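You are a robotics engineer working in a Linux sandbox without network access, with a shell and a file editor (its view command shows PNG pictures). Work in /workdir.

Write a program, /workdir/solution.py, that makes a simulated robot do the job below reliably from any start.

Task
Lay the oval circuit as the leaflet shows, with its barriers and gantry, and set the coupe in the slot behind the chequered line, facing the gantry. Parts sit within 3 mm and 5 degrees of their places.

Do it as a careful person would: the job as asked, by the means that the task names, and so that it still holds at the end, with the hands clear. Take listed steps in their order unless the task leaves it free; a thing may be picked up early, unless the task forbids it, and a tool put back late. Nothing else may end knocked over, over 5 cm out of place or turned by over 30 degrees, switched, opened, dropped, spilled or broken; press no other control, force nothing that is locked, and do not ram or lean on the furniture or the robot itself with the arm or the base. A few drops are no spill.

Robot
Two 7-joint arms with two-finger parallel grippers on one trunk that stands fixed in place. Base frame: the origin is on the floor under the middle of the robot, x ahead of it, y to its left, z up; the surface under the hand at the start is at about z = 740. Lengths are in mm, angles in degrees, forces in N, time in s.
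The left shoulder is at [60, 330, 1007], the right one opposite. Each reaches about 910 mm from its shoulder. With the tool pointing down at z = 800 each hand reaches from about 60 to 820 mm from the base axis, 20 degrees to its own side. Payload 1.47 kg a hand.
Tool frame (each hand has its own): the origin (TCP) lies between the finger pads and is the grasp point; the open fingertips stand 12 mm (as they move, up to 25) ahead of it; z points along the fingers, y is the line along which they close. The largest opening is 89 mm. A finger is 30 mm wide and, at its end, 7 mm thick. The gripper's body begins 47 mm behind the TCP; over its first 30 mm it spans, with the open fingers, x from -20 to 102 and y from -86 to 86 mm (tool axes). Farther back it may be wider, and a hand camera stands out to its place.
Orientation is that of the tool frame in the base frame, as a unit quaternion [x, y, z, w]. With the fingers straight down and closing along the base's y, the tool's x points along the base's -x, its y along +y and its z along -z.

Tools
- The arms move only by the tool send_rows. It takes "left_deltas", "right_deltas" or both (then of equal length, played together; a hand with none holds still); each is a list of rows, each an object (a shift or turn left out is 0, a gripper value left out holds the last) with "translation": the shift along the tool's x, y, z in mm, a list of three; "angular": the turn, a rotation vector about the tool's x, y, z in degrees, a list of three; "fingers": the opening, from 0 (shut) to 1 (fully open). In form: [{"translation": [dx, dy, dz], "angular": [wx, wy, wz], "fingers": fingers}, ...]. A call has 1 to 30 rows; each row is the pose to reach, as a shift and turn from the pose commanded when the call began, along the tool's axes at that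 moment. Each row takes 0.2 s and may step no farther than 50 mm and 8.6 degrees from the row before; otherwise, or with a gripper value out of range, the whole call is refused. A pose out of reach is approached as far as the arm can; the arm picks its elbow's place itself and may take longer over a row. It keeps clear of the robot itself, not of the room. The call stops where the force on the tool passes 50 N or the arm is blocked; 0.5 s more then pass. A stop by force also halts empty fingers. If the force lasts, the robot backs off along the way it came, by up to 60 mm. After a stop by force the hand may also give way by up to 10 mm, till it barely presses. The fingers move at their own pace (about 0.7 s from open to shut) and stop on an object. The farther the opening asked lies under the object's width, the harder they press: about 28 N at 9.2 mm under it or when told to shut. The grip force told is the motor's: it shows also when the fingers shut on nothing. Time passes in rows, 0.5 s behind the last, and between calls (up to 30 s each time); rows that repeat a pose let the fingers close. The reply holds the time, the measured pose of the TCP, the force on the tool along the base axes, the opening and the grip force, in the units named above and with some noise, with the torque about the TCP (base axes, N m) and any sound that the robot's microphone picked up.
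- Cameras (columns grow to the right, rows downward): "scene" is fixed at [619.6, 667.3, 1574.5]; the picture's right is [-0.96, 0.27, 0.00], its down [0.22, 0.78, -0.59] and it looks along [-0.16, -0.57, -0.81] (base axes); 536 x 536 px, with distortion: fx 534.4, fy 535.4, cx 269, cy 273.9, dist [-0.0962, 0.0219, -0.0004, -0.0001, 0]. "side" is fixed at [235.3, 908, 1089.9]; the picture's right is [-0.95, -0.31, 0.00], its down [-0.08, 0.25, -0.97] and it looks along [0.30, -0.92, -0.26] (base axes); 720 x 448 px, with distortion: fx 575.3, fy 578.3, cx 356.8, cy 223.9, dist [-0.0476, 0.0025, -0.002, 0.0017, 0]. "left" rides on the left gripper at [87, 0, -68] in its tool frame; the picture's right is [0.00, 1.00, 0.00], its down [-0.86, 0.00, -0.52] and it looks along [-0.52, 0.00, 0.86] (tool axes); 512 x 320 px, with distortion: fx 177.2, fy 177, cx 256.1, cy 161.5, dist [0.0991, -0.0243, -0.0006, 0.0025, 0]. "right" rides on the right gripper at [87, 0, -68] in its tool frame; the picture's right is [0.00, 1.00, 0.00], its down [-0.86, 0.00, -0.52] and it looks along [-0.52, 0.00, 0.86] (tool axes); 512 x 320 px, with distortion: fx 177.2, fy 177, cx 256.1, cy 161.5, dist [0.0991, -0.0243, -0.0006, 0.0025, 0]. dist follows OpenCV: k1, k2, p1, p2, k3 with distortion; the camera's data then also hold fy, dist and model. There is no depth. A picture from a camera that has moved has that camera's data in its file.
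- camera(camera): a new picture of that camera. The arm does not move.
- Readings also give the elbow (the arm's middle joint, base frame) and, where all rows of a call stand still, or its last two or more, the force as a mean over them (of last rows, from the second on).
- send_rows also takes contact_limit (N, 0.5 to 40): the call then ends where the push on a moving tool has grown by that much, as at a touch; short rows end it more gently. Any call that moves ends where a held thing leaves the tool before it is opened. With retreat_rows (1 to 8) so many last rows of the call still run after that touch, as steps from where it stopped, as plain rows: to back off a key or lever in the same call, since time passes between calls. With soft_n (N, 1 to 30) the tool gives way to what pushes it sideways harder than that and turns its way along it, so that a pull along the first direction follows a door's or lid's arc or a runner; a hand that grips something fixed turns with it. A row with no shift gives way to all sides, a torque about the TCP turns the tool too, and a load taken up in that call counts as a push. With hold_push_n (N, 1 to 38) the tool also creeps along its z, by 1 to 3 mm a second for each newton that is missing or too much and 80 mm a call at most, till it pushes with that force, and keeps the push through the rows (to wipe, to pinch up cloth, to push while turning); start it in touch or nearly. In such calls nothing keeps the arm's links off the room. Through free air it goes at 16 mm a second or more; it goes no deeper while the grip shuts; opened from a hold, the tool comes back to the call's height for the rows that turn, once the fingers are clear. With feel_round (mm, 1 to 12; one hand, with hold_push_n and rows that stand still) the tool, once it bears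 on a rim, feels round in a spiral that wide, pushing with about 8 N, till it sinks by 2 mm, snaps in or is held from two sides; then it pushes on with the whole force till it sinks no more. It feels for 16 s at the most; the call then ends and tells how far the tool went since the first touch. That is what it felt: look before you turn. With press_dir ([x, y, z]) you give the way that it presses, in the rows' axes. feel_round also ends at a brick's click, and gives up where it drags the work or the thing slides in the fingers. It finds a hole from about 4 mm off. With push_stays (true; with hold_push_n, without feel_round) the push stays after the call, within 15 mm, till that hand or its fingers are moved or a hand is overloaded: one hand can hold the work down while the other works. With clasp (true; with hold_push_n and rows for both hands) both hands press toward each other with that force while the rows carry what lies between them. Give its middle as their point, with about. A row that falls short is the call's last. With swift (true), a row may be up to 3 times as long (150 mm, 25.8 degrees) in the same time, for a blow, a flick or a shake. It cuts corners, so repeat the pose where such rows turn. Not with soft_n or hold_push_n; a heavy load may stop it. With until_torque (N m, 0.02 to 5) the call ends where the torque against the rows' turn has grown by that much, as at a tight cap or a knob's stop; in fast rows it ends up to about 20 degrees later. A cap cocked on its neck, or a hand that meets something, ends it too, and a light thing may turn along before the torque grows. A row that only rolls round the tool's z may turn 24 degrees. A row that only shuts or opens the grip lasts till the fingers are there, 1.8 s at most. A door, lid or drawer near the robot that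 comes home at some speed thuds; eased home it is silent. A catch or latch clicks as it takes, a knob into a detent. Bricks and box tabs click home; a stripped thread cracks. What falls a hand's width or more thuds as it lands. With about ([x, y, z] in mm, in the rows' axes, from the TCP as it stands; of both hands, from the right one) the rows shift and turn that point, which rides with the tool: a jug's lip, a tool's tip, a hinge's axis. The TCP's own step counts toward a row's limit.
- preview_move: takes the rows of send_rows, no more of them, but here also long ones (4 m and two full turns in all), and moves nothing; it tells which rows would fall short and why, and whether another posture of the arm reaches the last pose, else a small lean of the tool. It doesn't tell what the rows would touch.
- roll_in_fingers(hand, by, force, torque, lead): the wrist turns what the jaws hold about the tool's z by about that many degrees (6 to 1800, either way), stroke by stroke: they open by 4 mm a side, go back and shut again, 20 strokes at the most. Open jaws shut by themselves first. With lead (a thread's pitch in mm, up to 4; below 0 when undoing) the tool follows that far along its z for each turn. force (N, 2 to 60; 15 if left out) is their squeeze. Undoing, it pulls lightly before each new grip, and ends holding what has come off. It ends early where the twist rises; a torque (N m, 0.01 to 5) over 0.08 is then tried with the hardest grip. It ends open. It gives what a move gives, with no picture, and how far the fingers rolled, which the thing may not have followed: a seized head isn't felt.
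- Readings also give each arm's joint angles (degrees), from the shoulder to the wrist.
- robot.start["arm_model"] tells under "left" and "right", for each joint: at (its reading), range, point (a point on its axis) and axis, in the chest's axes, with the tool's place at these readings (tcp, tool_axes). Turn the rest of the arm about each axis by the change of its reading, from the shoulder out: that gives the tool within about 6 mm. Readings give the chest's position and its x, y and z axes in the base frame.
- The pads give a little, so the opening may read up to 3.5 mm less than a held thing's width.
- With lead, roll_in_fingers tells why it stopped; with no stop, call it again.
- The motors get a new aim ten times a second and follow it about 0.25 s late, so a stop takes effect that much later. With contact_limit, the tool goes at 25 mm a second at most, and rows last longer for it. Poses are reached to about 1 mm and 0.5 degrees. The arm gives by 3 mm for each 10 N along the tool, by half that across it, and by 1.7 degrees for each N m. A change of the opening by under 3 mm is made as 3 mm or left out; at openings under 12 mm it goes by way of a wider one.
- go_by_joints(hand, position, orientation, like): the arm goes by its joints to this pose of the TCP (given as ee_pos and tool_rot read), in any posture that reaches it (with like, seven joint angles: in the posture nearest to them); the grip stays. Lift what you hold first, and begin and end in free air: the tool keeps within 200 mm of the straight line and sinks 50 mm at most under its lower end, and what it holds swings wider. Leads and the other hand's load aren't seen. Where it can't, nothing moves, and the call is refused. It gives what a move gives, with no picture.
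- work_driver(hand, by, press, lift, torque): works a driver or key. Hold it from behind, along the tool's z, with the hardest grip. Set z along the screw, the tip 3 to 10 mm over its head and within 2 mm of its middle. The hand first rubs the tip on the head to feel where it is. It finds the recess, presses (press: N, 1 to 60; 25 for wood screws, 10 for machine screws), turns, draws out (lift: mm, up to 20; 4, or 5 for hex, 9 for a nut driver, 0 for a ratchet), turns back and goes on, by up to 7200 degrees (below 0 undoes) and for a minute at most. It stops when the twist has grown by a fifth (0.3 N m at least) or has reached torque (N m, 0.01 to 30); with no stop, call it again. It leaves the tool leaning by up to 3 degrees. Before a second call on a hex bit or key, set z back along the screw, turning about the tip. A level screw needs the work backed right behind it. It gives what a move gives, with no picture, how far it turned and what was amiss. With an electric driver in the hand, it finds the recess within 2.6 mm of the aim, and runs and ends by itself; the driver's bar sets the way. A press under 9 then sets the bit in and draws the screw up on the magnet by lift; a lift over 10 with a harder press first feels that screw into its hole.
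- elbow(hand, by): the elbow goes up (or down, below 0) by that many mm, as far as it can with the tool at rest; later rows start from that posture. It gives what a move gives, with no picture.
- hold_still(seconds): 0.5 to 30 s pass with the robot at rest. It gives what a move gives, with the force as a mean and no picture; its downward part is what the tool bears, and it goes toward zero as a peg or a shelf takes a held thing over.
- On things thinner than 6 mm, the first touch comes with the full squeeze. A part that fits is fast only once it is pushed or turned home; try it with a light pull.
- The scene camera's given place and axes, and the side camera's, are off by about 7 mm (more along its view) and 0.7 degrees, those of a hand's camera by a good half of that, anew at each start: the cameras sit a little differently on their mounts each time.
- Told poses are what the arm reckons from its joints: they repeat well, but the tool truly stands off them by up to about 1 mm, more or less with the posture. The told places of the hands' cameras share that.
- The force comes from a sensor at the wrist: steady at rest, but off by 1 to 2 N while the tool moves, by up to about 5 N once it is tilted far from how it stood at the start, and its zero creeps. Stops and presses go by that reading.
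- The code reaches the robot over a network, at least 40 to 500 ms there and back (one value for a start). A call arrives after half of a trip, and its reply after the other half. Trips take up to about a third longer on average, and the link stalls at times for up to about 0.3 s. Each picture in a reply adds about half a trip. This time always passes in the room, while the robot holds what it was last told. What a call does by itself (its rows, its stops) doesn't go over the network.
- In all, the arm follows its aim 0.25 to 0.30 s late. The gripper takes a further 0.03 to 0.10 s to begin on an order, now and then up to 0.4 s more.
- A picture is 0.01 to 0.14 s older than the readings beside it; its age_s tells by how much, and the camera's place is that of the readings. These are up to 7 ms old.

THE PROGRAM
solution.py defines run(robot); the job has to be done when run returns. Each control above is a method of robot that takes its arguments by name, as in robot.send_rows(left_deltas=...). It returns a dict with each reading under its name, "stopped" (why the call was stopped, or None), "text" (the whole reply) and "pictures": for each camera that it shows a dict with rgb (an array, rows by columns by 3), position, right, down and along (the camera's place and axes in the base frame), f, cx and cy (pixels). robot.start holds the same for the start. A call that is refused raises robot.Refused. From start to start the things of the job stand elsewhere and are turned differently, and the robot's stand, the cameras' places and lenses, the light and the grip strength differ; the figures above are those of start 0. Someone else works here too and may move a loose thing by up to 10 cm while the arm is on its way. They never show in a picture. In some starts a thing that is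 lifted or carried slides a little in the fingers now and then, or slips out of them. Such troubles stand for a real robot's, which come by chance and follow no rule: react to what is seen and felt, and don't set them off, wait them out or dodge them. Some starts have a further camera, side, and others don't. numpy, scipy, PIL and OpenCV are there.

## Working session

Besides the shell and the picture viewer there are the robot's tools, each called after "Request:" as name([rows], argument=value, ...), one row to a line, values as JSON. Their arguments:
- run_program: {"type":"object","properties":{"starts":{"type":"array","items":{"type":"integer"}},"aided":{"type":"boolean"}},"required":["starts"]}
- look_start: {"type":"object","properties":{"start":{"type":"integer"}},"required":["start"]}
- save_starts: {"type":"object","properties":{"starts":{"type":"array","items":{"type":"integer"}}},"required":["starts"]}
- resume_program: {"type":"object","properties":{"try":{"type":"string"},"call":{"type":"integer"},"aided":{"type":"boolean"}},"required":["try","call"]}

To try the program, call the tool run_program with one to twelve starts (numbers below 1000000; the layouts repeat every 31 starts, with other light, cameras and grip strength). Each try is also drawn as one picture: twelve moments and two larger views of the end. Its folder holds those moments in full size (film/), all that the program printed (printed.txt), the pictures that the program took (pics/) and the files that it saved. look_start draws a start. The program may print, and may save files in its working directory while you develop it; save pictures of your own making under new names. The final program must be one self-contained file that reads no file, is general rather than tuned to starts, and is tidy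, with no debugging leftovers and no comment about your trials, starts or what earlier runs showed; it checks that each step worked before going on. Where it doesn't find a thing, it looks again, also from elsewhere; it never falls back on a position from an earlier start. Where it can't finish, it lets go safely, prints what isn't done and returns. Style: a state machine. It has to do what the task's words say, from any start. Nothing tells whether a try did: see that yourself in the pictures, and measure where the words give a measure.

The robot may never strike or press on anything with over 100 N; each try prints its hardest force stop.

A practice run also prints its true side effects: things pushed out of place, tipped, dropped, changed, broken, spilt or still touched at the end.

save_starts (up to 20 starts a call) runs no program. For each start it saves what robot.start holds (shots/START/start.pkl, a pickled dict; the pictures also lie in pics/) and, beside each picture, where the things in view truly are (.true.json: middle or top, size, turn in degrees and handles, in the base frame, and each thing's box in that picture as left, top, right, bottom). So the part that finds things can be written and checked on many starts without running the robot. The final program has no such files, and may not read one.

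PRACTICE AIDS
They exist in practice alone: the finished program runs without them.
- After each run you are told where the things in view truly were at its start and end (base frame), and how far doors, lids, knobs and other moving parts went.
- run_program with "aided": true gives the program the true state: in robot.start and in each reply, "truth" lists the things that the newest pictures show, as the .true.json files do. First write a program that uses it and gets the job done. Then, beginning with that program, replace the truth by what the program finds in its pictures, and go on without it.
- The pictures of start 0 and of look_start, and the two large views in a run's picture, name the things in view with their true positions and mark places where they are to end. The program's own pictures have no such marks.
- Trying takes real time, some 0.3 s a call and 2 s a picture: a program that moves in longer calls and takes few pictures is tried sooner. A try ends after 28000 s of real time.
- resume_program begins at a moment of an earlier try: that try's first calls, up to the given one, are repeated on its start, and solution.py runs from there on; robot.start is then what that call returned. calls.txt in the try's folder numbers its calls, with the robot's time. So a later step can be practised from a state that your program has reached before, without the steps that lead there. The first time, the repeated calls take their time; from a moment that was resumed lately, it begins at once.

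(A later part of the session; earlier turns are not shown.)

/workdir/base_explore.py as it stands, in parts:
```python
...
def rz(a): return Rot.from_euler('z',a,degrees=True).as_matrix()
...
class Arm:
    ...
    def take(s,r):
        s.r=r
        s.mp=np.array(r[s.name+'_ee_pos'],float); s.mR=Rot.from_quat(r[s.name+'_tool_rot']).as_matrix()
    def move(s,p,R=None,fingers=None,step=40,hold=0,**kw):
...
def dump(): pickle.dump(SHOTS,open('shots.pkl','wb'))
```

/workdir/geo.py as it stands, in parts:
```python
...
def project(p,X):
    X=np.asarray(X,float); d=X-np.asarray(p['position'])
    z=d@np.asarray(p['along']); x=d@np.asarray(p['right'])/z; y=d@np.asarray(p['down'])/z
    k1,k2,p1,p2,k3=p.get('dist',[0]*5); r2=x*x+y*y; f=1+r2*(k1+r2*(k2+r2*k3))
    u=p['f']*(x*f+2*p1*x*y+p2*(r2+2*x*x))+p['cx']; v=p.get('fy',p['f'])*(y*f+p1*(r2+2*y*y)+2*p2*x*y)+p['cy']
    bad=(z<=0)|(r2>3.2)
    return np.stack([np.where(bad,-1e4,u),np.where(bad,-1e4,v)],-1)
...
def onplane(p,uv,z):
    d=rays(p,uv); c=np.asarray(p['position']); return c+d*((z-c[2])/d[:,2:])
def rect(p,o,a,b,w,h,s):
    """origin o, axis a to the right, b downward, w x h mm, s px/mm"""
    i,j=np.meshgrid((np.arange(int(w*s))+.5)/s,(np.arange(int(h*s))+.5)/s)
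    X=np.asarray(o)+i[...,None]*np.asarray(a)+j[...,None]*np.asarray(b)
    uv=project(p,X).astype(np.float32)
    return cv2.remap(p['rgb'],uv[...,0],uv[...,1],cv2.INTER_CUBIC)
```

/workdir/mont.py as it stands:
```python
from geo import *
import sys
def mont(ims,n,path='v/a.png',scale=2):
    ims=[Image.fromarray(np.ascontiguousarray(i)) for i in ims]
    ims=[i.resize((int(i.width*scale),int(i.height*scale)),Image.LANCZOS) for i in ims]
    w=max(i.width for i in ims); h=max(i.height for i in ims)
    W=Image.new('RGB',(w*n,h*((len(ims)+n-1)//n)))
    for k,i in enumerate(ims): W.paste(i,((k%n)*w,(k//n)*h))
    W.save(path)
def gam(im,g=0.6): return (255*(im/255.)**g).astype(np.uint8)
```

View /workdir/v/a.png

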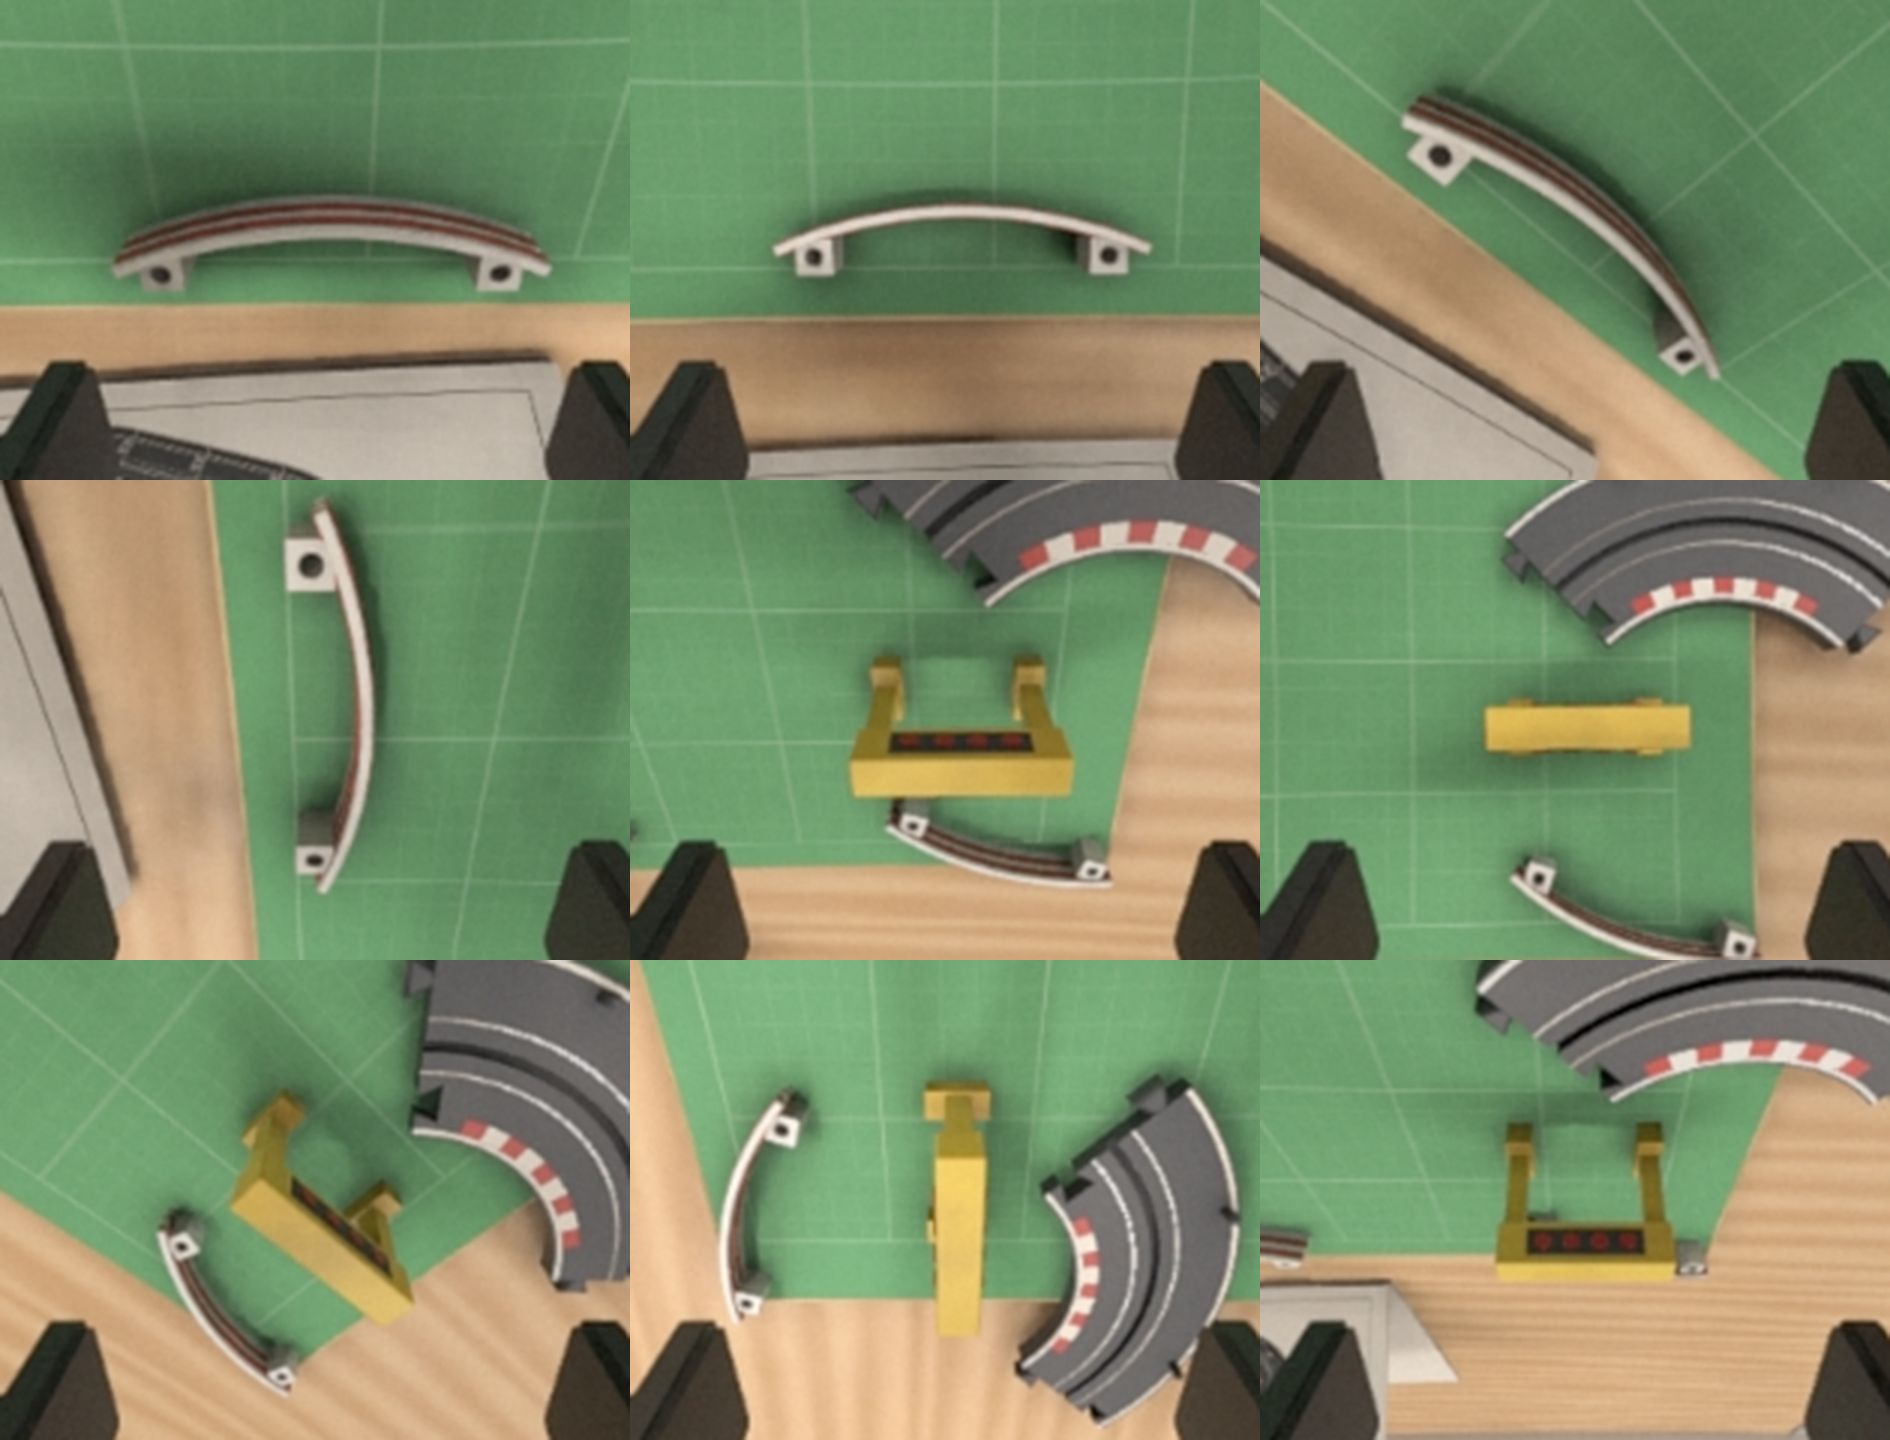

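```bash
cd /workdir; cat > kin.py <<'E'
import numpy as np
from scipy.spatial.transform import Rotation as Rot
def rodr(k,a):
    K=np.array([[0,-k[2],k[1]],[k[2],0,-k[0]],[-k[1],k[0],0]])
    return np.eye(3)+np.sin(a)*K+(1-np.cos(a))*K@K
class Kin:
    def __init__(s,start,name):
        m=start['arm_model'][name]
        C=np.array(start['chest axes']).T; o=np.array(start['chest position'])
        s.at=np.array(m['at']); s.lim=np.array(m['range'])
        s.pt=np.array(m['point'])@C.T+o; a=np.array(m['axis'])@C.T; s.ax=a/np.linalg.norm(a,axis=1)[:,None]
        s.tcp=C@m['tcp']+o; s.R0=Rot.from_matrix(C@np.array(m['tool_axes']).T).as_matrix()
    def fk(s,q):
        R=np.eye(3); t=np.zeros(3); P=[];A=[]
        for k,p,a in zip(s.ax,s.pt,np.radians(np.array(q)-s.at)):
            P.append(R@p+t); A.append(R@k)
            Q=rodr(k,a); t=t+R@(p-Q@p); R=R@Q
        return R@s.tcp+t,R@s.R0,np.array(P),np.array(A)
    def jac(s,q):
        p,R,P,A=s.fk(q)
        return np.vstack([np.cross(A,p-P).T,A.T])
    def ik(s,p,R,q0,j3=0):
        q=np.array(q0,float); q[2]=j3; free=[0,1,3,4,5,6]
        for _ in range(60):
            pp,RR,P,A=s.fk(q)
            e=np.r_[(p-pp)/300,Rot.from_matrix(R@RR.T).as_rotvec()]
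            if np.abs(e).max()<1e-4: return q
            J=np.vstack([np.cross(A,pp-P).T/300,A.T])[:,free]
            d=J.T@np.linalg.solve(J@J.T+1e-3*np.eye(6),e)
            q[free]+=np.degrees(d*min(1,0.4/np.abs(d).max()))
        return None
E
python3 -c "
from kin import *
import pickle
np.set_printoptions(precision=1,suppress=True)
s=pickle.load(open('shots/5/start.pkl','rb'))
DOWN=Rot.from_quat([0,1,0,0]).as_matrix()
for n in ('left','right'):
    K=Kin(s,n)
    p,R,P,A=K.fk([0]*7); print(n,p,'\n',R,'\n',P,'\n',A)
    sg=1 if n=='left' else -1
    for t in ([400,330*sg,800],[600,330*sg,770],[700,100*sg,770],[340,480*sg,770],[400,0,950],[300,330*sg,1000]):
        q=K.ik(np.array(t),DOWN,[0,0,0,120,0,60,-170]); print(t,q, None if q is None else K.fk(q)[2][3])
K=Kin(s,'left')
print(K.fk([151.5, -81.6, -92.4, 93.8, -81.8, 86.9, -115.2])[0], K.fk([61.2, -97.5, -82.3, 147.5, -87.5, 100.5, -151.5])[0])
"
```

```text
left [ -41.2  330.  1889.2] 
 [[-1. -0. -0.]
 [ 0. -1.  0.]
 [-0.  0.  1.]] 
 [[  60.   330.  1006.9]
 [  60.   330.  1006.9]
 [  60.   330.  1299.9]
 [ 112.4  330.  1299.9]
 [  34.9  330.  1642.4]
 [  34.9  330.  1642.4]
 [ -41.2  330.  1739.4]] 
 [[ 0.  0. -1.]
 [-0.  1.  0.]
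 [ 0. -0. -1.]
 [-0.  1. -0.]
 [ 0. -0. -1.]
 [ 0.  1. -0.]
 [ 0. -0. -1.]]
[400, 330, 800] [   0.    -5.5    0.   155.2   -0.    30.3 -180. ] [  84.4  330.  1303.6]
[600, 330, 770] [   0.    29.5    0.   112.    -0.    38.6 -180. ] [ 249.7  330.  1236.3]
[700, 100, 770] [  19.8   55.6    0.    65.9   -0.    58.6 -160.2] [ 315.4  238.2 1129.3]
[340, 480, 770] [ -28.2   -3.     0.   160.1   -0.    22.9 -208.2] [  92.6  347.5 1302.3]
[400, 0, 950] [  44.1    1.8    0.   117.7   -0.    60.5 -135.9] [ 104.2  287.2 1298.1]
[300, 330, 1000] [   0.   -49.1    0.   150.5   -0.    78.6 -180. ] [-127.1  330.  1238.4]
right [ -41.1 -330.1 1889.1] 
 [[-1.  0. -0.]
 [-0. -1.  0.]
 [-0.  0.  1.]] 
 [[  60.  -330.  1006.9]
 [  60.  -330.  1006.9]
 [  60.  -330.  1299.9]
 [ 112.5 -330.1 1299.9]
 [  34.9 -330.  1642.4]
 [  34.9 -330.  1642.4]
 [ -41.1 -330.1 1739.3]] 
 [[ 0.  0.  1.]
 [ 0.  1.  0.]
 [-0. -0.  1.]
 [-0.  1. -0.]
 [-0. -0.  1.]
 [-0.  1. -0.]
 [-0.  0.  1.]]
[400, -330, 800] [  -0.    -5.4    0.   155.2    0.    30.3 -180. ] [  84.5 -330.1 1303.5]
[600, -330, 770] [  -0.    29.5    0.   111.9   -0.    38.6 -180. ] [ 249.8 -330.1 1236.1]
[700, -100, 770] [  19.8   55.6    0.    65.8   -0.    58.6 -160.2] [ 315.4 -238.3 1129.1]
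[340, -480, 770] [ -28.2   -3.     0.   160.1    0.    22.9 -208.2] [  92.8 -347.6 1302.2]
[400, 0, 950] [  44.1    1.8    0.   117.7    0.    60.5 -135.9] [ 104.2 -287.2 1298.1]
[300, -330, 1000] [  -0.   -49.1    0.   150.5    0.    78.6 -180. ] [-127.  -330.  1238.5]
[587.5  75.2 794.6] [364.3 482.2 794.2]
```

```bash
cd /workdir; cat base_explore.py kin.py > solution.py; cat >> solution.py <<'E'
np.set_printoptions(precision=1,suppress=True)
def nat(K,p,R):
    q=K.ik(np.array(p,float),R,[0,20,0,120,0,40,0]); q[6]=(q[6]+180)%360-180; return q
def gj(robot,A,K,p,R):
    q=nat(K,p,R)
    r=robot.go_by_joints(hand=A.name,position=list(map(float,p)),orientation=Rot.from_matrix(R).as_quat().tolist(),like=q.tolist())
    A.take(r); A.p,A.R=np.array(p,float),R
    print('GJ',A.mp,'want',q,'got',r[A.name+'_joint angles'],'t',r['t'],r['stopped'],'|',r['text'].split('chest axes')[1][55:])
def run(robot):
    for name,sg in (('right',-1),('left',1)):
        A=Arm(robot,name); K=Kin(robot.start,name)
        Y=lambda a: rz(a*sg)@DOWN
        gj(robot,A,K,[520,300*sg,900],Y(40))
        for p,a in (([520,300*sg,830],40),([520,300*sg,900],40),([620,300*sg,830],40),([620,100*sg,830],40),([620,100*sg,830],130),([620,100*sg,830],220),([680,100*sg,830],220),([450,0,830],220),([450,0,830],90),([420,330*sg,830],90),([520,300*sg,900],40)):
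            A.move(p,Y(a)); print('    natural',nat(K,p,Y(a)),A.r[name+'_elbow'])
        for i in range(3): A.move(A.p,hold=10)
        gj(robot,A,K,[400,0,900],Y(200))
        gj(robot,A,K,[600,330*sg,900],Y(-30))
        gj(robot,A,K,[300,330*sg,1000],Y(30))
E
```

```text
(no output)
```

Request:
run_program(starts=[23])

```text
start 23: the program ran to its end; ended at 96 s after 36 calls; force stops 0; side effects: none; picture: runs/006_start23/film.png
truly, at the start (base frame, mm): curved track piece middle [504.0, -464.0, 755.0], turned 82.0 degrees; crash barrier middle [781.0, -265.0, 754.0], turned -90.0 degrees; curved track piece middle [525.0, 239.0, 755.0], turned -90.0 degrees; crash barrier middle [762.0, 182.0, 754.0], turned 102.0 degrees; curved track piece middle [529.0, -179.0, 755.0], turned 78.0 degrees; crash barrier middle [781.0, -410.0, 754.0], turned -90.0 degrees; curved track piece middle [621.0, 239.0, 755.0], turned -90.0 degrees; crash barrier middle [783.0, 314.0, 754.0], turned 36.0 degrees; short track piece middle [586.0, 59.0, 751.0], turned 149.0 degrees; short track piece middle [688.0, -341.0, 751.0], turned -103.0 degrees; start gantry middle [715.0, 290.0, 774.0], turned 0.0 degrees; racing coupe middle [715.0, -441.0, 759.0], turned -90.0 degrees; circuit work board middle [640.0, -75.0, 745.0], turned -90.0 degrees; terminal track middle [732.0, -75.0, 758.0], turned -90.0 degrees
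truly, at the end (base frame, mm): curved track piece middle [504.0, -464.0, 755.0], turned 82.0 degrees; crash barrier middle [781.0, -265.0, 754.0], turned -90.0 degrees; curved track piece middle [525.0, 239.0, 755.0], turned -90.0 degrees; crash barrier middle [762.0, 182.0, 754.0], turned 102.0 degrees; curved track piece middle [529.0, -179.0, 755.0], turned 78.0 degrees; crash barrier middle [781.0, -410.0, 754.0], turned -90.0 degrees; curved track piece middle [621.0, 239.0, 755.0], turned -90.0 degrees; crash barrier middle [783.0, 314.0, 754.0], turned 36.0 degrees; short track piece middle [586.0, 59.0, 751.0], turned 149.0 degrees; short track piece middle [688.0, -341.0, 751.0], turned -103.0 degrees; start gantry middle [715.0, 290.0, 774.0], turned 0.0 degrees; racing coupe middle [715.0, -441.0, 759.0], turned -90.0 degrees
 -0.4 -0.5] [0.1 0.  0.2] t 53.1 [9.8, 26.7, -7.5, 105.1, 4.4, 48.6, -139.6]
    natural [   3.1   26.4    0.   105.2    0.    48.4 -136.9] [237.0, 306.1, 1244.9]
left at [620.  100.7 829.6] err [ 0.   0.7 -0.4] [ 0.1 -0.1 -0. ] t 55.0 [25.4, 34.4, -3.9, 92.5, 2.6, 53.3, -119.3]
    natural [  22.3   34.3    0.    92.4    0.    53.3 -117.7] [249.9, 244.1, 1219.0]
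left at [620.2  99.7 829.6] err [ 0.2 -0.3 -0.4] [-0.1 -0.1 -0.1] t 58.0 [38.3, 35.9, -19.8, 92.3, 14.3, 54.2, -36.6]
    natural [ 22.3  34.3   0.   92.4   0.   53.3 -27.7] [237.1, 212.9, 1215.1]
left at [619.9  99.8 829.5] err [-0.1 -0.2 -0.5] [0.1 0.  0.2] t 61.0 [51.7, 40.8, -37.5, 91.2, 28.0, 57.7, 45.9]
    natural [22.3 34.3  0.  92.4  0.  53.3 62.3] [223.0, 175.2, 1201.9]
left at [680.2  99.5 830.7] err [ 0.2 -0.5  0.7] [0.1 0.  0.1] t 62.8 [42.0, 51.5, -34.4, 71.1, 28.9, 65.9, 46.2]
    natural [20.4 46.   0.  72.5  0.  61.4 60.3] [269.9, 181.0, 1155.9]
left at [449.8  -0.2 830.6] err [-0.2 -0.2  0.6] [ 0.1 -0.1  0.1] t 64.9 [77.8, 23.2, -39.8, 117.0, 20.2, 46.6, 66.2]
    natural [ 40.2  18.1   0.  117.9   0.   44.   80.2] [125.0, 187.9, 1260.0]
left at [450.8  -0.6 831.3] err [ 0.8 -0.6  1.3] [ 0.  -0.2 -0. ] t 68.9 [57.9, 19.0, -18.6, 117.6, 8.4, 44.5, -55.7]
    natural [ 40.2  18.1   0.  117.8   0.   44.1 -49.8] [150.0, 218.2, 1267.9]
left at [420.5 329.9 829.8] err [ 0.5 -0.1 -0.2] [-0.  -0.2  0. ] t 72.1 [40.2, -9.0, -41.0, 150.0, -9.9, 37.2, -82.6]
    natural [  0.   -7.    0.  150.1   0.   36.9 -90. ] [77.0, 361.0, 1302.9]
left at [520.9 299.6 900.8] err [ 0.9 -0.4  0.8] [-0.2 -0.2 -0. ] t 74.2 [44.5, 3.9, -41.3, 125.0, 3.4, 52.0, -138.8]
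    natural [   3.7    3.     0.   125.1    0.    52.  -136.3] [127.1, 312.9, 1296.9]
left at [520.5 299.6 900. ] err [ 0.5 -0.4  0. ] [-0.1 -0.  -0. ] t 77.0 [44.5, 4.0, -41.3, 125.0, 3.5, 52.0, -138.9]
left at [520.6 299.6 900. ] err [ 0.6 -0.4  0. ] [-0.1 -0.  -0. ] t 79.8 [44.5, 4.0, -41.3, 125.0, 3.5, 52.0, -138.9]
left at [520.6 299.6 900. ] err [ 0.6 -0.4  0. ] [-0.1 -0.  -0. ] t 82.6 [44.5, 4.0, -41.3, 125.0, 3.5, 52.0, -138.9]
GJ [399.9   0.1 899.5] want [ 44.1   5.2   0.  122.3   0.   52.5  64.1] got [50.0, 5.3, -6.0, 122.4, 0.5, 52.4, 63.5] t 87.4 None | 
GJ [600.3 330.4 900.2] want [  0.   17.    0.  106.6   0.   56.4 150. ] got [0.9, 17.1, -1.1, 106.5, 0.6, 56.5, 149.6] t 89.8 None | 1.0]]
GJ [299.8 329.9 999.6] want [   0.   -49.1    0.   150.5    0.    78.6 -150. ] got [2.8, -49.4, -2.1, 150.7, -1.5, 78.5, -148.4] t 96.5 None |
```

```bash
cd /workdir; cat $(ls -d runs/*start23 | tail -1)/printed.txt
```

```text
GJ [ 519.9 -300.   899.6] want [   3.7    2.9    0.   125.1    0.    52.  -136.3] got [18.4, 3.1, -14.8, 125.1, 0.9, 52.0, -136.7] t 2.1 None | 
right at [ 519.8 -300.1  829.7] err [-0.2 -0.1 -0.3] [-0.2  0.2 -0.1] t 3.2 [17.6, 10.5, -13.9, 129.2, 3.7, 40.8, -138.8]
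    natural [   3.7   10.1    0.   129.3    0.    40.7 -136.3] [162.2, -310.7, 1285.9]
right at [ 519.1 -300.1  900.5] err [-0.9 -0.1  0.5] [-0.  -0.1 -0.1] t 4.2 [17.6, 2.8, -13.9, 125.3, 0.7, 51.9, -136.6]
    natural [   3.7    2.9    0.   125.1    0.    52.  -136.3] [126.1, -322.0, 1296.9]
right at [ 620.3 -300.1  830.2] err [ 0.3 -0.1  0.2] [-0.2  0.2 -0.1] t 5.6 [13.6, 27.0, -11.8, 104.9, 7.0, 48.9, -141.4]
    natural [   3.1   26.3    0.   105.2    0.    48.4 -136.9] [236.1, -298.0, 1244.9]
right at [619.9 -99.6 830.1] err [-0.1  0.4  0.1] [-0.1 -0.1 -0.1] t 7.5 [28.7, 34.6, -7.8, 92.2, 5.3, 53.6, -120.8]
    natural [  22.3   34.3    0.    92.4    0.    53.3 -117.7] [247.0, -236.0, 1218.9]
right at [619.8 -99.9 829.9] err [-0.2  0.1 -0.1] [ 0.1  0.1 -0.1] t 10.6 [43.0, 37.3, -25.9, 91.8, 18.8, 55.4, -39.0]
    natural [ 22.3  34.3   0.   92.4   0.   53.3 -27.7] [233.0, -200.1, 1212.0]
right at [ 619.8 -100.3  829.9] err [-0.2 -0.3 -0.1] [0.1 0.1 0. ] t 13.6 [54.3, 42.2, -41.3, 91.2, 31.4, 58.7, 43.7]
    natural [22.3 34.3  0.  92.4  0.  53.3 62.3] [220.0, -167.1, 1198.0]
right at [680.5 -99.9 830.6] err [0.5 0.1 0.6] [0.  0.1 0.2] t 14.6 [43.7, 52.7, -37.8, 70.8, 32.1, 66.9, 44.4]
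    natural [20.3 46.   0.  72.5  0.  61.5 60.4] [269.1, -175.0, 1152.1]
SHORT : [[1.0, 0.0, 0.0], [0.0, 1.0, 0.0], [0.0, 0.0, 1.0]]
    natural [ 40.2  18.1   0.  117.8   0.   44.1  80.2] [169.0, -211.9, 1258.1]
SHORT : [[1.0, 0.0, 0.0], [0.0, 1.0, 0.0], [0.0, 0.0, 1.0]]
    natural [ 40.2  18.1   0.  117.8   0.   44.1 -49.7] [218.3, -283.0, 1255.1]
right at [ 419.7 -330.1  831.1] err [-0.3 -0.1  1.1] [0.1 0.2 0.2] t 22.5 [-25.2, -7.8, 25.6, 149.9, 5.8, 37.5, -94.5]
    natural [  0.   -7.    0.  150.1   0.   36.9 -90. ] [75.9, -311.9, 1304.0]
right at [ 520.9 -299.5  900.4] err [0.9 0.5 0.4] [-0.2  0.2  0.2] t 24.6 [-21.3, 3.5, 25.5, 124.7, -2.1, 52.3, -134.8]
    natural [   3.7    2.9    0.   125.1    0.    52.  -136.3] [129.2, -332.9, 1297.2]
right at [ 520.5 -299.4  900.4] err [0.5 0.6 0.4] [-0.2  0.2  0. ] t 27.4 [-21.4, 3.4, 25.5, 124.8, -2.1, 52.2, -134.7]
right at [ 520.5 -299.4  900.4] err [0.5 0.6 0.4] [-0.2  0.2  0. ] t 30.2 [-21.4, 3.4, 25.5, 124.8, -2.1, 52.2, -134.7]
right at [ 520.5 -299.4  900.4] err [0.5 0.6 0.4] [-0.2  0.2  0. ] t 33.0 [-21.4, 3.4, 25.5, 124.8, -2.1, 52.2, -134.7]
GJ [399.6   0.5 899.9] want [ 44.2   5.2   0.  122.3   0.   52.5  64.2] got [41.9, 5.3, 2.4, 122.2, -0.4, 52.6, 64.5] t 37.7 None | 
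GJ [ 600.1 -329.   900.5] want [ -0.   17.    0.  106.6   0.   56.4 150. ] got [1.3, 17.1, -1.4, 106.3, 0.7, 56.8, 149.5] t 40.9 None | 
GJ [ 300.4 -330.5  999.8] want [  -0.   -49.1    0.   150.5   -0.    78.6 -150. ] got [2.3, -49.2, -1.8, 150.6, -1.4, 78.5, -148.5] t 48.3 None | 
GJ [520. 300. 900.] want [   3.7    3.     0.   125.1    0.    52.  -136.3] got [13.2, 3.1, -9.6, 125.0, 0.7, 52.0, -137.0] t 49.6 None | 1.0]]
left at [520.3 300.2 830.6] err [0.3 0.2 0.6] [0.  0.  0.2] t 50.6 [12.6, 10.2, -9.0, 129.1, 2.4, 40.8, -137.8]
    natural [   3.7   10.1    0.   129.2    0.    40.7 -136.3] [162.0, 315.0, 1286.0]
left at [519.8 300.  899.7] err [-0.2  0.  -0.3] [ 0.  -0.1  0.2] t 51.6 [12.6, 2.9, -8.9, 125.3, 0.5, 51.8, -136.4]
    natural [   3.7    3.     0.   125.1    0.    52.  -136.3] [127.0, 323.0, 1296.8]
left at [620.1 299.6 829.5] err [ 0.1 -0.4 -0.5] [0.1 0.  0.2] t 53.1 [9.8, 26.7, -7.5, 105.1, 4.4, 48.6, -139.6]
    natural [   3.1   26.4    0.   105.2    0.    48.4 -136.9] [237.0, 306.1, 1244.9]
left at [620.  100.7 829.6] err [ 0.   0.7 -0.4] [ 0.1 -0.1 -0. ] t 55.0 [25.4, 34.4, -3.9, 92.5, 2.6, 53.3, -119.3]
    natural [  22.3   34.3    0.    92.4    0.    53.3 -117.7] [249.9, 244.1, 1219.0]
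left at [620.2  99.7 829.6] err [ 0.2 -0.3 -0.4] [-0.1 -0.1 -0.1] t 58.0 [38.3, 35.9, -19.8, 92.3, 14.3, 54.2, -36.6]
    natural [ 22.3  34.3   0.   92.4   0.   53.3 -27.7] [237.1, 212.9, 1215.1]
left at [619.9  99.8 829.5] err [-0.1 -0.2 -0.5] [0.1 0.  0.2] t 61.0 [51.7, 40.8, -37.5, 91.2, 28.0, 57.7, 45.9]
    natural [22.3 34.3  0.  92.4  0.  53.3 62.3] [223.0, 175.2, 1201.9]
left at [680.2  99.5 830.7] err [ 0.2 -0.5  0.7] [0.1 0.  0.1] t 62.8 [42.0, 51.5, -34.4, 71.1, 28.9, 65.9, 46.2]
    natural [20.4 46.   0.  72.5  0.  61.4 60.3] [269.9, 181.0, 1155.9]
left at [449.8  -0.2 830.6] err [-0.2 -0.2  0.6] [ 0.1 -0.1  0.1] t 64.9 [77.8, 23.2, -39.8, 117.0, 20.2, 46.6, 66.2]
    natural [ 40.2  18.1   0.  117.9   0.   44.   80.2] [125.0, 187.9, 1260.0]
left at [450.8  -0.6 831.3] err [ 0.8 -0.6  1.3] [ 0.  -0.2 -0. ] t 68.9 [57.9, 19.0, -18.6, 117.6, 8.4, 44.5, -55.7]
    natural [ 40.2  18.1   0.  117.8   0.   44.1 -49.8] [150.0, 218.2, 1267.9]
left at [420.5 329.9 829.8] err [ 0.5 -0.1 -0.2] [-0.  -0.2  0. ] t 72.1 [40.2, -9.0, -41.0, 150.0, -9.9, 37.2, -82.6]
    natural [  0.   -7.    0.  150.1   0.   36.9 -90. ] [77.0, 361.0, 1302.9]
left at [520.9 299.6 900.8] err [ 0.9 -0.4  0.8] [-0.2 -0.2 -0. ] t 74.2 [44.5, 3.9, -41.3, 125.0, 3.4, 52.0, -138.8]
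    natural [   3.7    3.     0.   125.1    0.    52.  -136.3] [127.1, 312.9, 1296.9]
left at [520.5 299.6 900. ] err [ 0.5 -0.4  0. ] [-0.1 -0.  -0. ] t 77.0 [44.5, 4.0, -41.3, 125.0, 3.5, 52.0, -138.9]
left at [520.6 299.6 900. ] err [ 0.6 -0.4  0. ] [-0.1 -0.  -0. ] t 79.8 [44.5, 4.0, -41.3, 125.0, 3.5, 52.0, -138.9]
left at [520.6 299.6 900. ] err [ 0.6 -0.4  0. ] [-0.1 -0.  -0. ] t 82.6 [44.5, 4.0, -41.3, 125.0, 3.5, 52.0, -138.9]
GJ [399.9   0.1 899.5] want [ 44.1   5.2   0.  122.3   0.   52.5  64.1] got [50.0, 5.3, -6.0, 122.4, 0.5, 52.4, 63.5] t 87.4 None | 
GJ [600.3 330.4 900.2] want [  0.   17.    0.  106.6   0.   56.4 150. ] got [0.9, 17.1, -1.1, 106.5, 0.6, 56.5, 149.6] t 89.8 None | 1.0]]
GJ [299.8 329.9 999.6] want [   0.   -49.1    0.   150.5    0.    78.6 -150. ] got [2.8, -49.4, -2.1, 150.7, -1.5, 78.5, -148.4] t 96.5 None | 
```

```bash
cd /workdir; python3 -c "
from mont import *
from PIL import ImageDraw
S=pickle.load(open('runs/005_start5/shots.pkl','rb'))
ims=[]
for k in (15,42,35,28):
    p=S[k]; c=onplane(p,[[256,140]],746)[0]; c=np.round((c-[490,75,0])/50)*50+[490,75,0]
    im=rect(p,[c[0]+110,c[1]+160,746],[0,-1,0],[-1,0,0],320,220,3)
    g=im.astype(float).mean(2); g=g/cv2.GaussianBlur(g,(0,0),20)
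    im=Image.fromarray(np.clip(128+(g-1)*600,0,255).astype(np.uint8)).convert('RGB'); d=ImageDraw.Draw(im)
    for a in range(-100,101,50):
        d.text((0,(110-a)*3),str(c[0]+a-490),fill='red'); d.line([(30,(110-a)*3),(60,(110-a)*3)],fill='red')
    for a in range(-150,151,50):
        d.text(((160-a)*3,0),str(c[1]+a-75),fill='red'); d.line([((160-a)*3,10),((160-a)*3,40)],fill='red')
    ims.append(np.array(im))
mont(ims,2,scale=1)
"
```

```text
<string>:9: RuntimeWarning: invalid value encountered in divide
<string>:10: RuntimeWarning: invalid value encountered in cast
```

View /workdir/v/a.png

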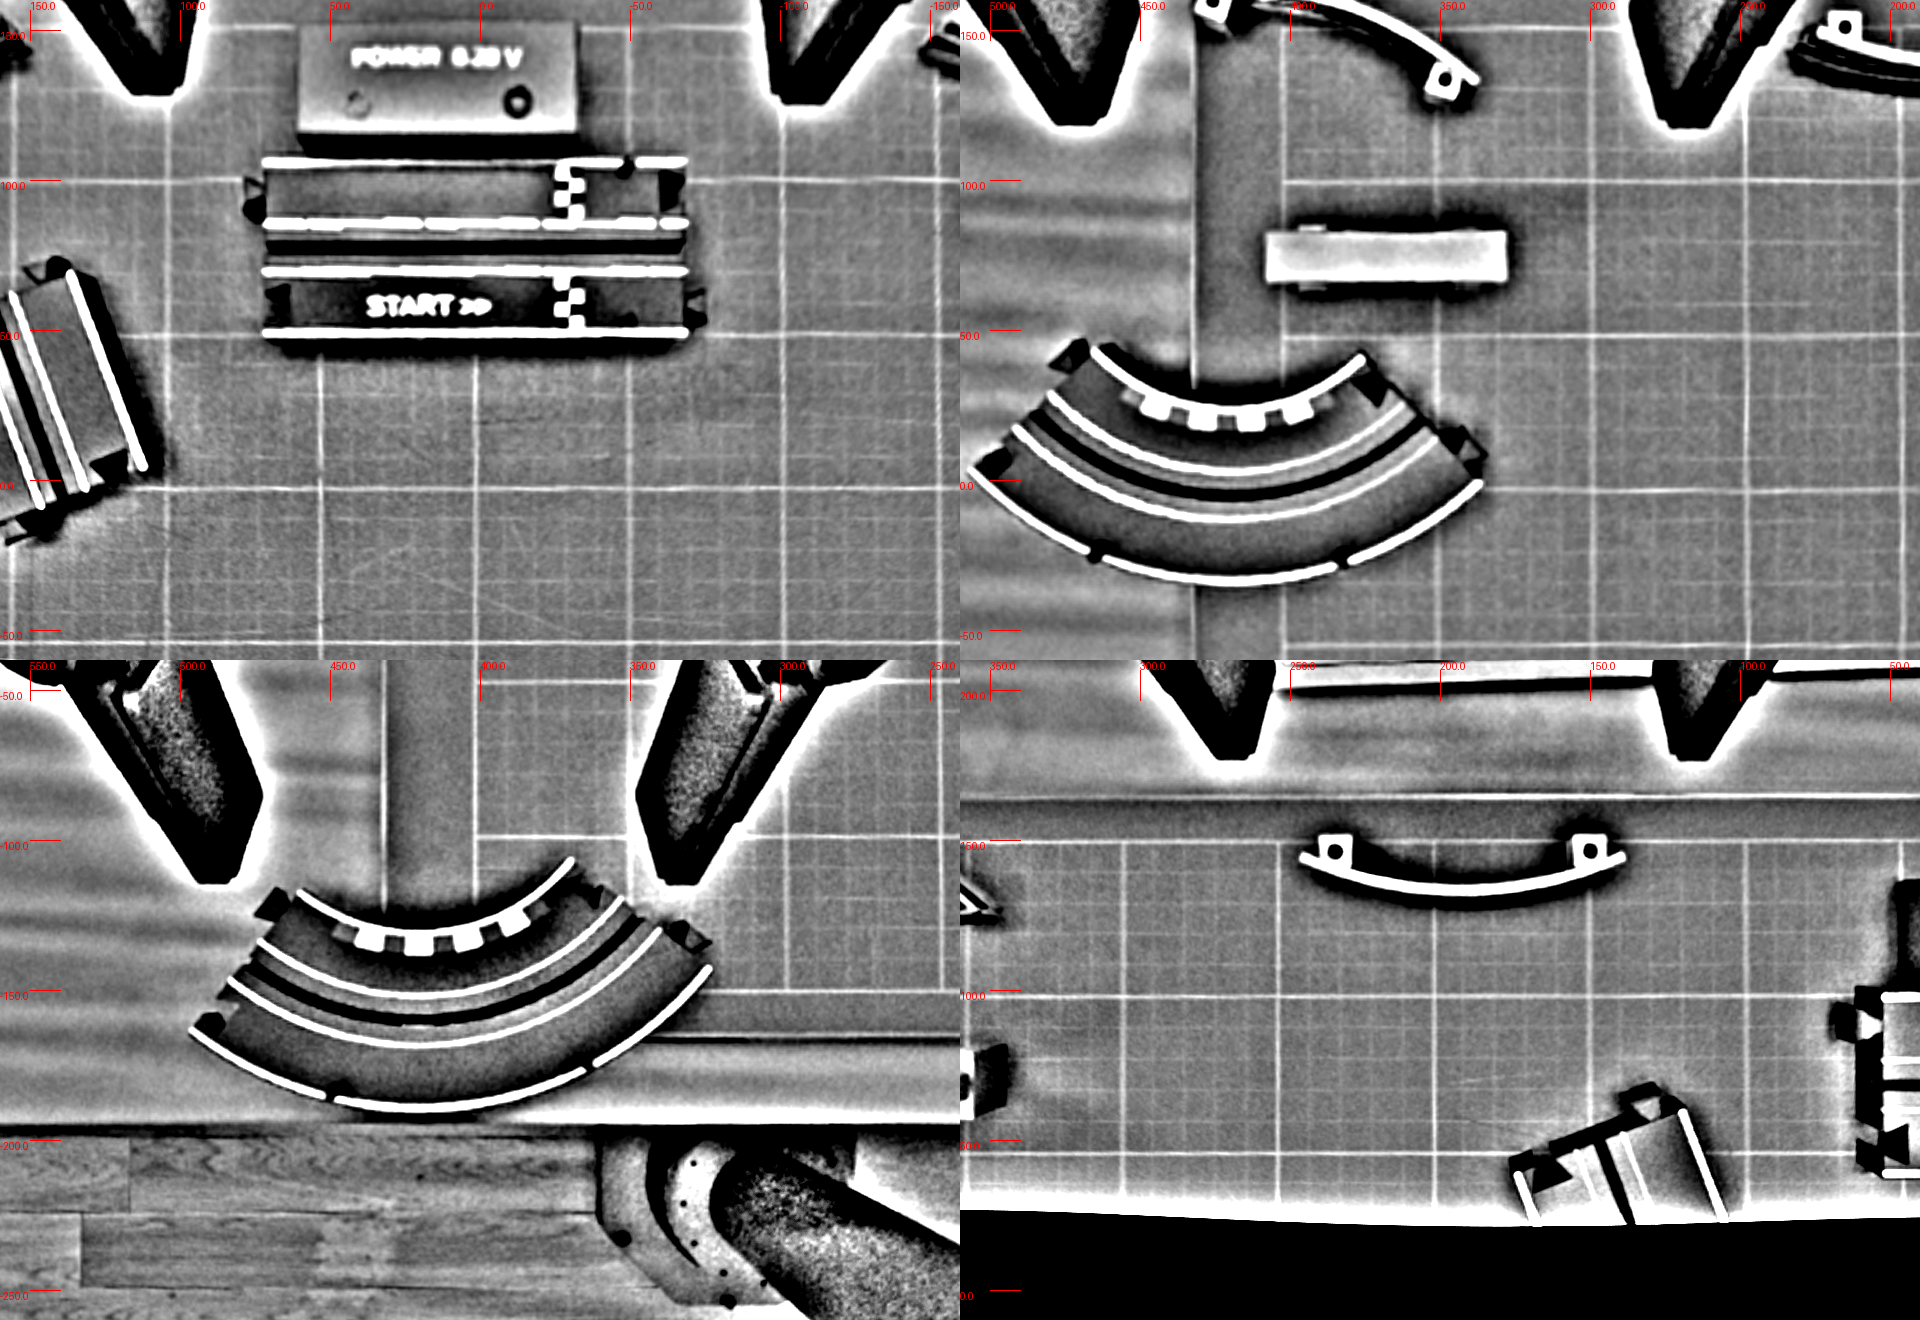

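```bash
cd /workdir; cat > cal.py <<'E'
import numpy as np, cv2, pickle
from scipy.spatial.transform import Rotation as Rot
from scipy.ndimage import map_coordinates, gaussian_filter1d
from geo import *
np.set_printoptions(precision=2,suppress=True,linewidth=160)
def corrected(p,d):
    """d: 6-vector in camera axes (mm, deg)"""
    q=dict(p); B=np.array([p['right'],p['down'],p['along']]).T
    B=Rot.from_matrix(B).as_matrix()
    q['position']=np.array(p['position'])+B@d[:3]
    B=B@Rot.from_rotvec(d[3:],degrees=True).as_matrix()
    q['right'],q['down'],q['along']=B.T
    return q
def gridpts(b):
    X=[];T=[]
    for x in range(-150,151,50):
        for y in np.arange(-397.5,400,5):
            if abs((y+25)%50-25)>4: X.append([x,y,0]);T.append([0,1,0])
    for y in range(-400,401,50):
        for x in np.arange(-147.5,150,5):
            if abs((x+25)%50-25)>4: X.append([x,y,0]);T.append([1,0,0])
    return np.array(X,float)+b,np.array(T,float)
def measure(p,X,T,rng):
    rgb=p['rgb'].astype(np.float32); sm=cv2.GaussianBlur(rgb,(0,0),1.5)
    green=(sm[...,1]>1.15*sm[...,0])&(sm[...,1]>1.15*sm[...,2])&(sm[...,1]>40)
    green=cv2.erode(green.astype(np.uint8),np.ones((7,7),np.uint8))
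    L=np.log(rgb.mean(2)+5)
    u=project(p,X); t=project(p,X+T)-u; sc=np.linalg.norm(t,axis=1)
    h,w=L.shape; ok=(u[:,0]>8)&(u[:,0]<w-9)&(u[:,1]>8)&(u[:,1]<h-9)&(np.linalg.norm(X-p['position'],axis=1)<330)&(sc>0.2)
    idx=np.where(ok)[0]; idx=idx[green[u[idx,1].astype(int),u[idx,0].astype(int)]>0]
    u=u[idx]; t=t[idx]; n=np.stack([-t[:,1],t[:,0]],1)/sc[idx,None]
    s=np.arange(-rng-4,rng+4.01,0.25); a=np.array([-2,-1,0,1,2.])
    P=u[:,None,None]+s[None,:,None,None]*n[:,None,None]+a[None,None,:,None]*t[:,None,None]
    pr=map_coordinates(L,[P[...,1],P[...,0]],order=1,mode='nearest').mean(2)
    r=-gaussian_filter1d(pr,4.5,axis=1,order=2)[:,16:-16]; s=s[16:-16]
    k=r.argmax(1); good=(k>0)&(k<len(s)-1); k=np.clip(k,1,len(s)-2); i=np.arange(len(k))
    off=s[k]+0.25*0.5*(r[i,k-1]-r[i,k+1])/(r[i,k-1]-2*r[i,k]+r[i,k+1]-1e-12)
    good&=r[i,k]>0.3*np.median(r[i,k])
    return X[idx][good],(u+off[:,None]*n)[good],n[good]
def pnp(p,b,d0=np.zeros(6)):
    X0,T0=gridpts(b); d=d0.copy()
    for rng in (12,6,3,1.5,1.5):
        X,m,n=measure(corrected(p,d),X0,T0,rng)
        f=lambda d:((project(corrected(p,d),X)-m)*n).sum(1)
        for it in range(6):
            r=f(d); J=np.stack([(f(d+e*0.01)-r)/0.01 for e in np.eye(6)],1)
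            sg=max(1.48*np.median(abs(r)),0.05); w=1/(1+(r/(2*sg))**2)
            H=J.T@(J*w[:,None])+np.eye(6)*1e-3; d-=np.linalg.solve(H,J.T@(w*r))
    return d,sg,len(r),np.sqrt(np.diag(np.linalg.inv(H)))*sg
if __name__=='__main__':
    S=pickle.load(open('runs/005_start5/shots.pkl','rb')); out=[]
    d0=pnp(S[15],[490,75,746])[0]
    for k,p in enumerate(S):
        if p['tag']=='leaf': continue
        d,sg,n,sd=pnp(p,[490,75,746],d0); print(k,p['tag'],d,round(sg,2),n,sd,p['read']['left_joint angles'][6])
        out.append(dict(corrected(p,d),k=k))
    pickle.dump(out,open('cal5.pkl','wb'))
E
time python3 cal.py
```

```text
Traceback (most recent call last):
  File "/workdir/cal.py", line 55, in <module>
    d,sg,n,sd=pnp(p,[490,75,746],d0); print(k,p['tag'],d,round(sg,2),n,sd,p['read']['left_joint angles'][6])
                                                                          ~~~~~~~~~^^^^^^^^^^^^^^^^^^^^^
KeyError: 'left_joint angles'

real	0m0.558s
user	0m0.606s
sys	0m0.091s
```

```bash
cd /workdir; sed -i "s/,p\['read'\]\['left_joint angles'\]\[6\])/)/" cal.py; time python3 cal.py; python3 -c "
import pickle
S=pickle.load(open('runs/005_start5/shots.pkl','rb')); print(S[10]['read']); print({k:v for k,v in S[10].items() if k not in ('rgb','read')})"
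```

```text
9 term [-2.09 -1.17  5.34 -0.35  0.08  0.09] 0.2 205 [0.04 0.05 0.01 0.02 0.01 0.01]
10 term [-2.16 -0.28  5.4  -0.36  0.09  0.11] 0.18 274 [0.04 0.05 0.02 0.02 0.01 0.01]
11 term [-2.18 -1.68  5.24 -0.47  0.2   0.1 ] 0.11 207 [0.03 0.02 0.01 0.01 0.01 0.  ]
12 term [-2.2  -1.83  5.26 -0.44  0.15  0.13] 0.14 234 [0.03 0.03 0.02 0.01 0.01 0.01]
13 term [-2.17 -1.91  5.07 -0.42  0.18  0.09] 0.14 236 [0.03 0.03 0.01 0.01 0.01 0.01]
14 term [-1.71 -0.74  5.42 -0.37  0.11  0.07] 0.15 280 [0.03 0.04 0.01 0.01 0.01 0.01]
15 term [-1.89 -0.17  5.69 -0.25  0.09  0.08] 0.19 451 [0.04 0.07 0.02 0.02 0.01 0.01]
16 term [-2.35 -0.94  5.17 -0.35  0.02  0.1 ] 0.17 185 [0.04 0.04 0.02 0.02 0.01 0.01]
17 term [-2.83 -1.22  5.34 -0.28  0.1   0.06] 0.17 253 [0.04 0.03 0.02 0.01 0.01 0.01]
18 term [-2.48 -0.8   5.11 -0.23  0.01  0.1 ] 0.19 234 [0.05 0.06 0.02 0.02 0.01 0.01]
19 term [-3.18 -2.08  4.96 -0.35  0.19  0.11] 0.18 245 [0.04 0.04 0.04 0.01 0.01 0.01]
20 short [-2.08 -1.29  5.54 -0.46  0.12  0.09] 0.2 278 [0.04 0.04 0.02 0.01 0.01 0.01]
21 short [-1.95 -0.54  5.7  -0.38  0.08  0.09] 0.18 435 [0.03 0.04 0.01 0.01 0.01 0.01]
22 short [-1.81 -1.63  5.43 -0.43  0.09  0.11] 0.22 321 [0.04 0.04 0.01 0.01 0.01 0.01]
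23 short [-1.94 -1.73  5.3  -0.44  0.21  0.11] 0.18 325 [0.03 0.03 0.02 0.01 0.01 0.01]
24 short [-1.91 -1.77  5.24 -0.45  0.22  0.11] 0.18 327 [0.03 0.03 0.02 0.01 0.01 0.01]
25 short [-2.65 -1.31  5.29 -0.34  0.09  0.08] 0.17 350 [0.03 0.03 0.02 0.01 0.01 0.01]
26 short [-2.96 -1.2   5.29 -0.29  0.11  0.06] 0.19 403 [0.03 0.03 0.02 0.01 0.01 0.01]
27 barrier [-2.44 -1.69  5.51 -0.64  0.17  0.12] 0.19 147 [0.06 0.08 0.03 0.04 0.02 0.01]
28 barrier [-1.81 -0.83  5.38 -0.55  0.1   0.1 ] 0.18 235 [0.05 0.1  0.04 0.04 0.01 0.01]
29 barrier [-2.68 -2.09  5.16 -0.74  0.42  0.26] 0.12 116 [0.06 0.09 0.03 0.04 0.02 0.01]
30 barrier [-2.57 -2.03  5.12 -0.75  0.41  0.24] 0.1 116 [0.05 0.08 0.03 0.04 0.02 0.01]
31 barrier [-2.55 -2.01  5.15 -0.74  0.39  0.24] 0.13 116 [0.06 0.09 0.03 0.05 0.02 0.01]
32 barrier [-2.18 -1.61  5.32 -0.57 -0.02  0.06] 0.23 191 [0.08 0.07 0.05 0.03 0.03 0.02]
33 barrier [-2.7  -1.49  5.2  -0.37  0.1   0.05] 0.2 252 [0.04 0.05 0.05 0.02 0.01 0.01]
34 curve [-1.97 -1.06  5.35 -0.4   0.08  0.07] 0.13 188 [0.06 0.06 0.06 0.01 0.02 0.01]
35 curve [-1.56  0.12  5.68 -0.25 -0.02  0.15] 0.13 126 [0.11 0.13 0.09 0.04 0.03 0.02]
36 curve [-1.64 -1.01  5.48 -0.37  0.11  0.11] 0.11 145 [0.08 0.08 0.1  0.03 0.02 0.01]
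37 curve [-1.76 -0.84  5.38 -0.33  0.1   0.1 ] 0.11 146 [0.08 0.08 0.1  0.03 0.02 0.01]
38 curve [-1.67 -0.81  5.32 -0.32  0.09  0.11] 0.1 145 [0.07 0.07 0.09 0.03 0.02 0.01]
39 curve [-2.6  -1.2   5.56 -0.43  0.14  0.1 ] 0.18 125 [0.09 0.09 0.09 0.03 0.03 0.02]
40 curve [-4.16 -0.96  4.22 -0.35  0.73  0.41] 0.07 53 [0.08 0.12 0.08 0.05 0.04 0.03]
41 gantry [-2.06 -0.59  5.37 -0.31  0.16  0.16] 0.16 221 [0.07 0.1  0.07 0.03 0.02 0.01]
42 gantry [-1.72  0.24  5.49 -0.31  0.14  0.1 ] 0.17 353 [0.07 0.09 0.06 0.02 0.02 0.01]
43 gantry [-1.78 -0.4   5.05 -0.32  0.19  0.11] 0.16 319 [0.06 0.08 0.05 0.02 0.02 0.01]
44 gantry [-1.83 -0.5   5.09 -0.31  0.2   0.11] 0.16 320 [0.06 0.08 0.05 0.02 0.02 0.01]
45 gantry [-1.77 -0.5   5.1  -0.34  0.18  0.1 ] 0.18 320 [0.07 0.09 0.06 0.02 0.02 0.01]
46 gantry [-2.93 -1.28  5.08 -0.44  0.19  0.11] 0.18 165 [0.09 0.13 0.06 0.05 0.02 0.01]
47 gantry [-2.57 -1.59  5.09 -0.44  0.06  0.07] 0.15 213 [0.07 0.09 0.05 0.03 0.02 0.01]
48 gantry [-2.53 -1.67  4.97 -0.47  0.21  0.15] 0.2 223 [0.09 0.1  0.09 0.03 0.03 0.02]
{'stopped': None, 'taken': ''}
{'position': array([552.9,  74. , 900.5]), 'right': array([0.0015, 1.    , 0.0013]), 'down': array([ 0.9957, -0.0016,  0.0931]), 'along': array([ 0.0931,  0.0012, -0.9957]), 'f': 177.2, 'cx': 256.1, 'cy': 161.5, 'fy': 177.0, 'dist': array([ 0.0991, -0.0243, -0.0006,  0.0025,  0.    ]), 'model': 'radial', 'age_s': 0.026, 'tag': 'term', 'cam': 'left'}
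real	0m3.343s
user	0m3.408s
sys	0m0.106s
```

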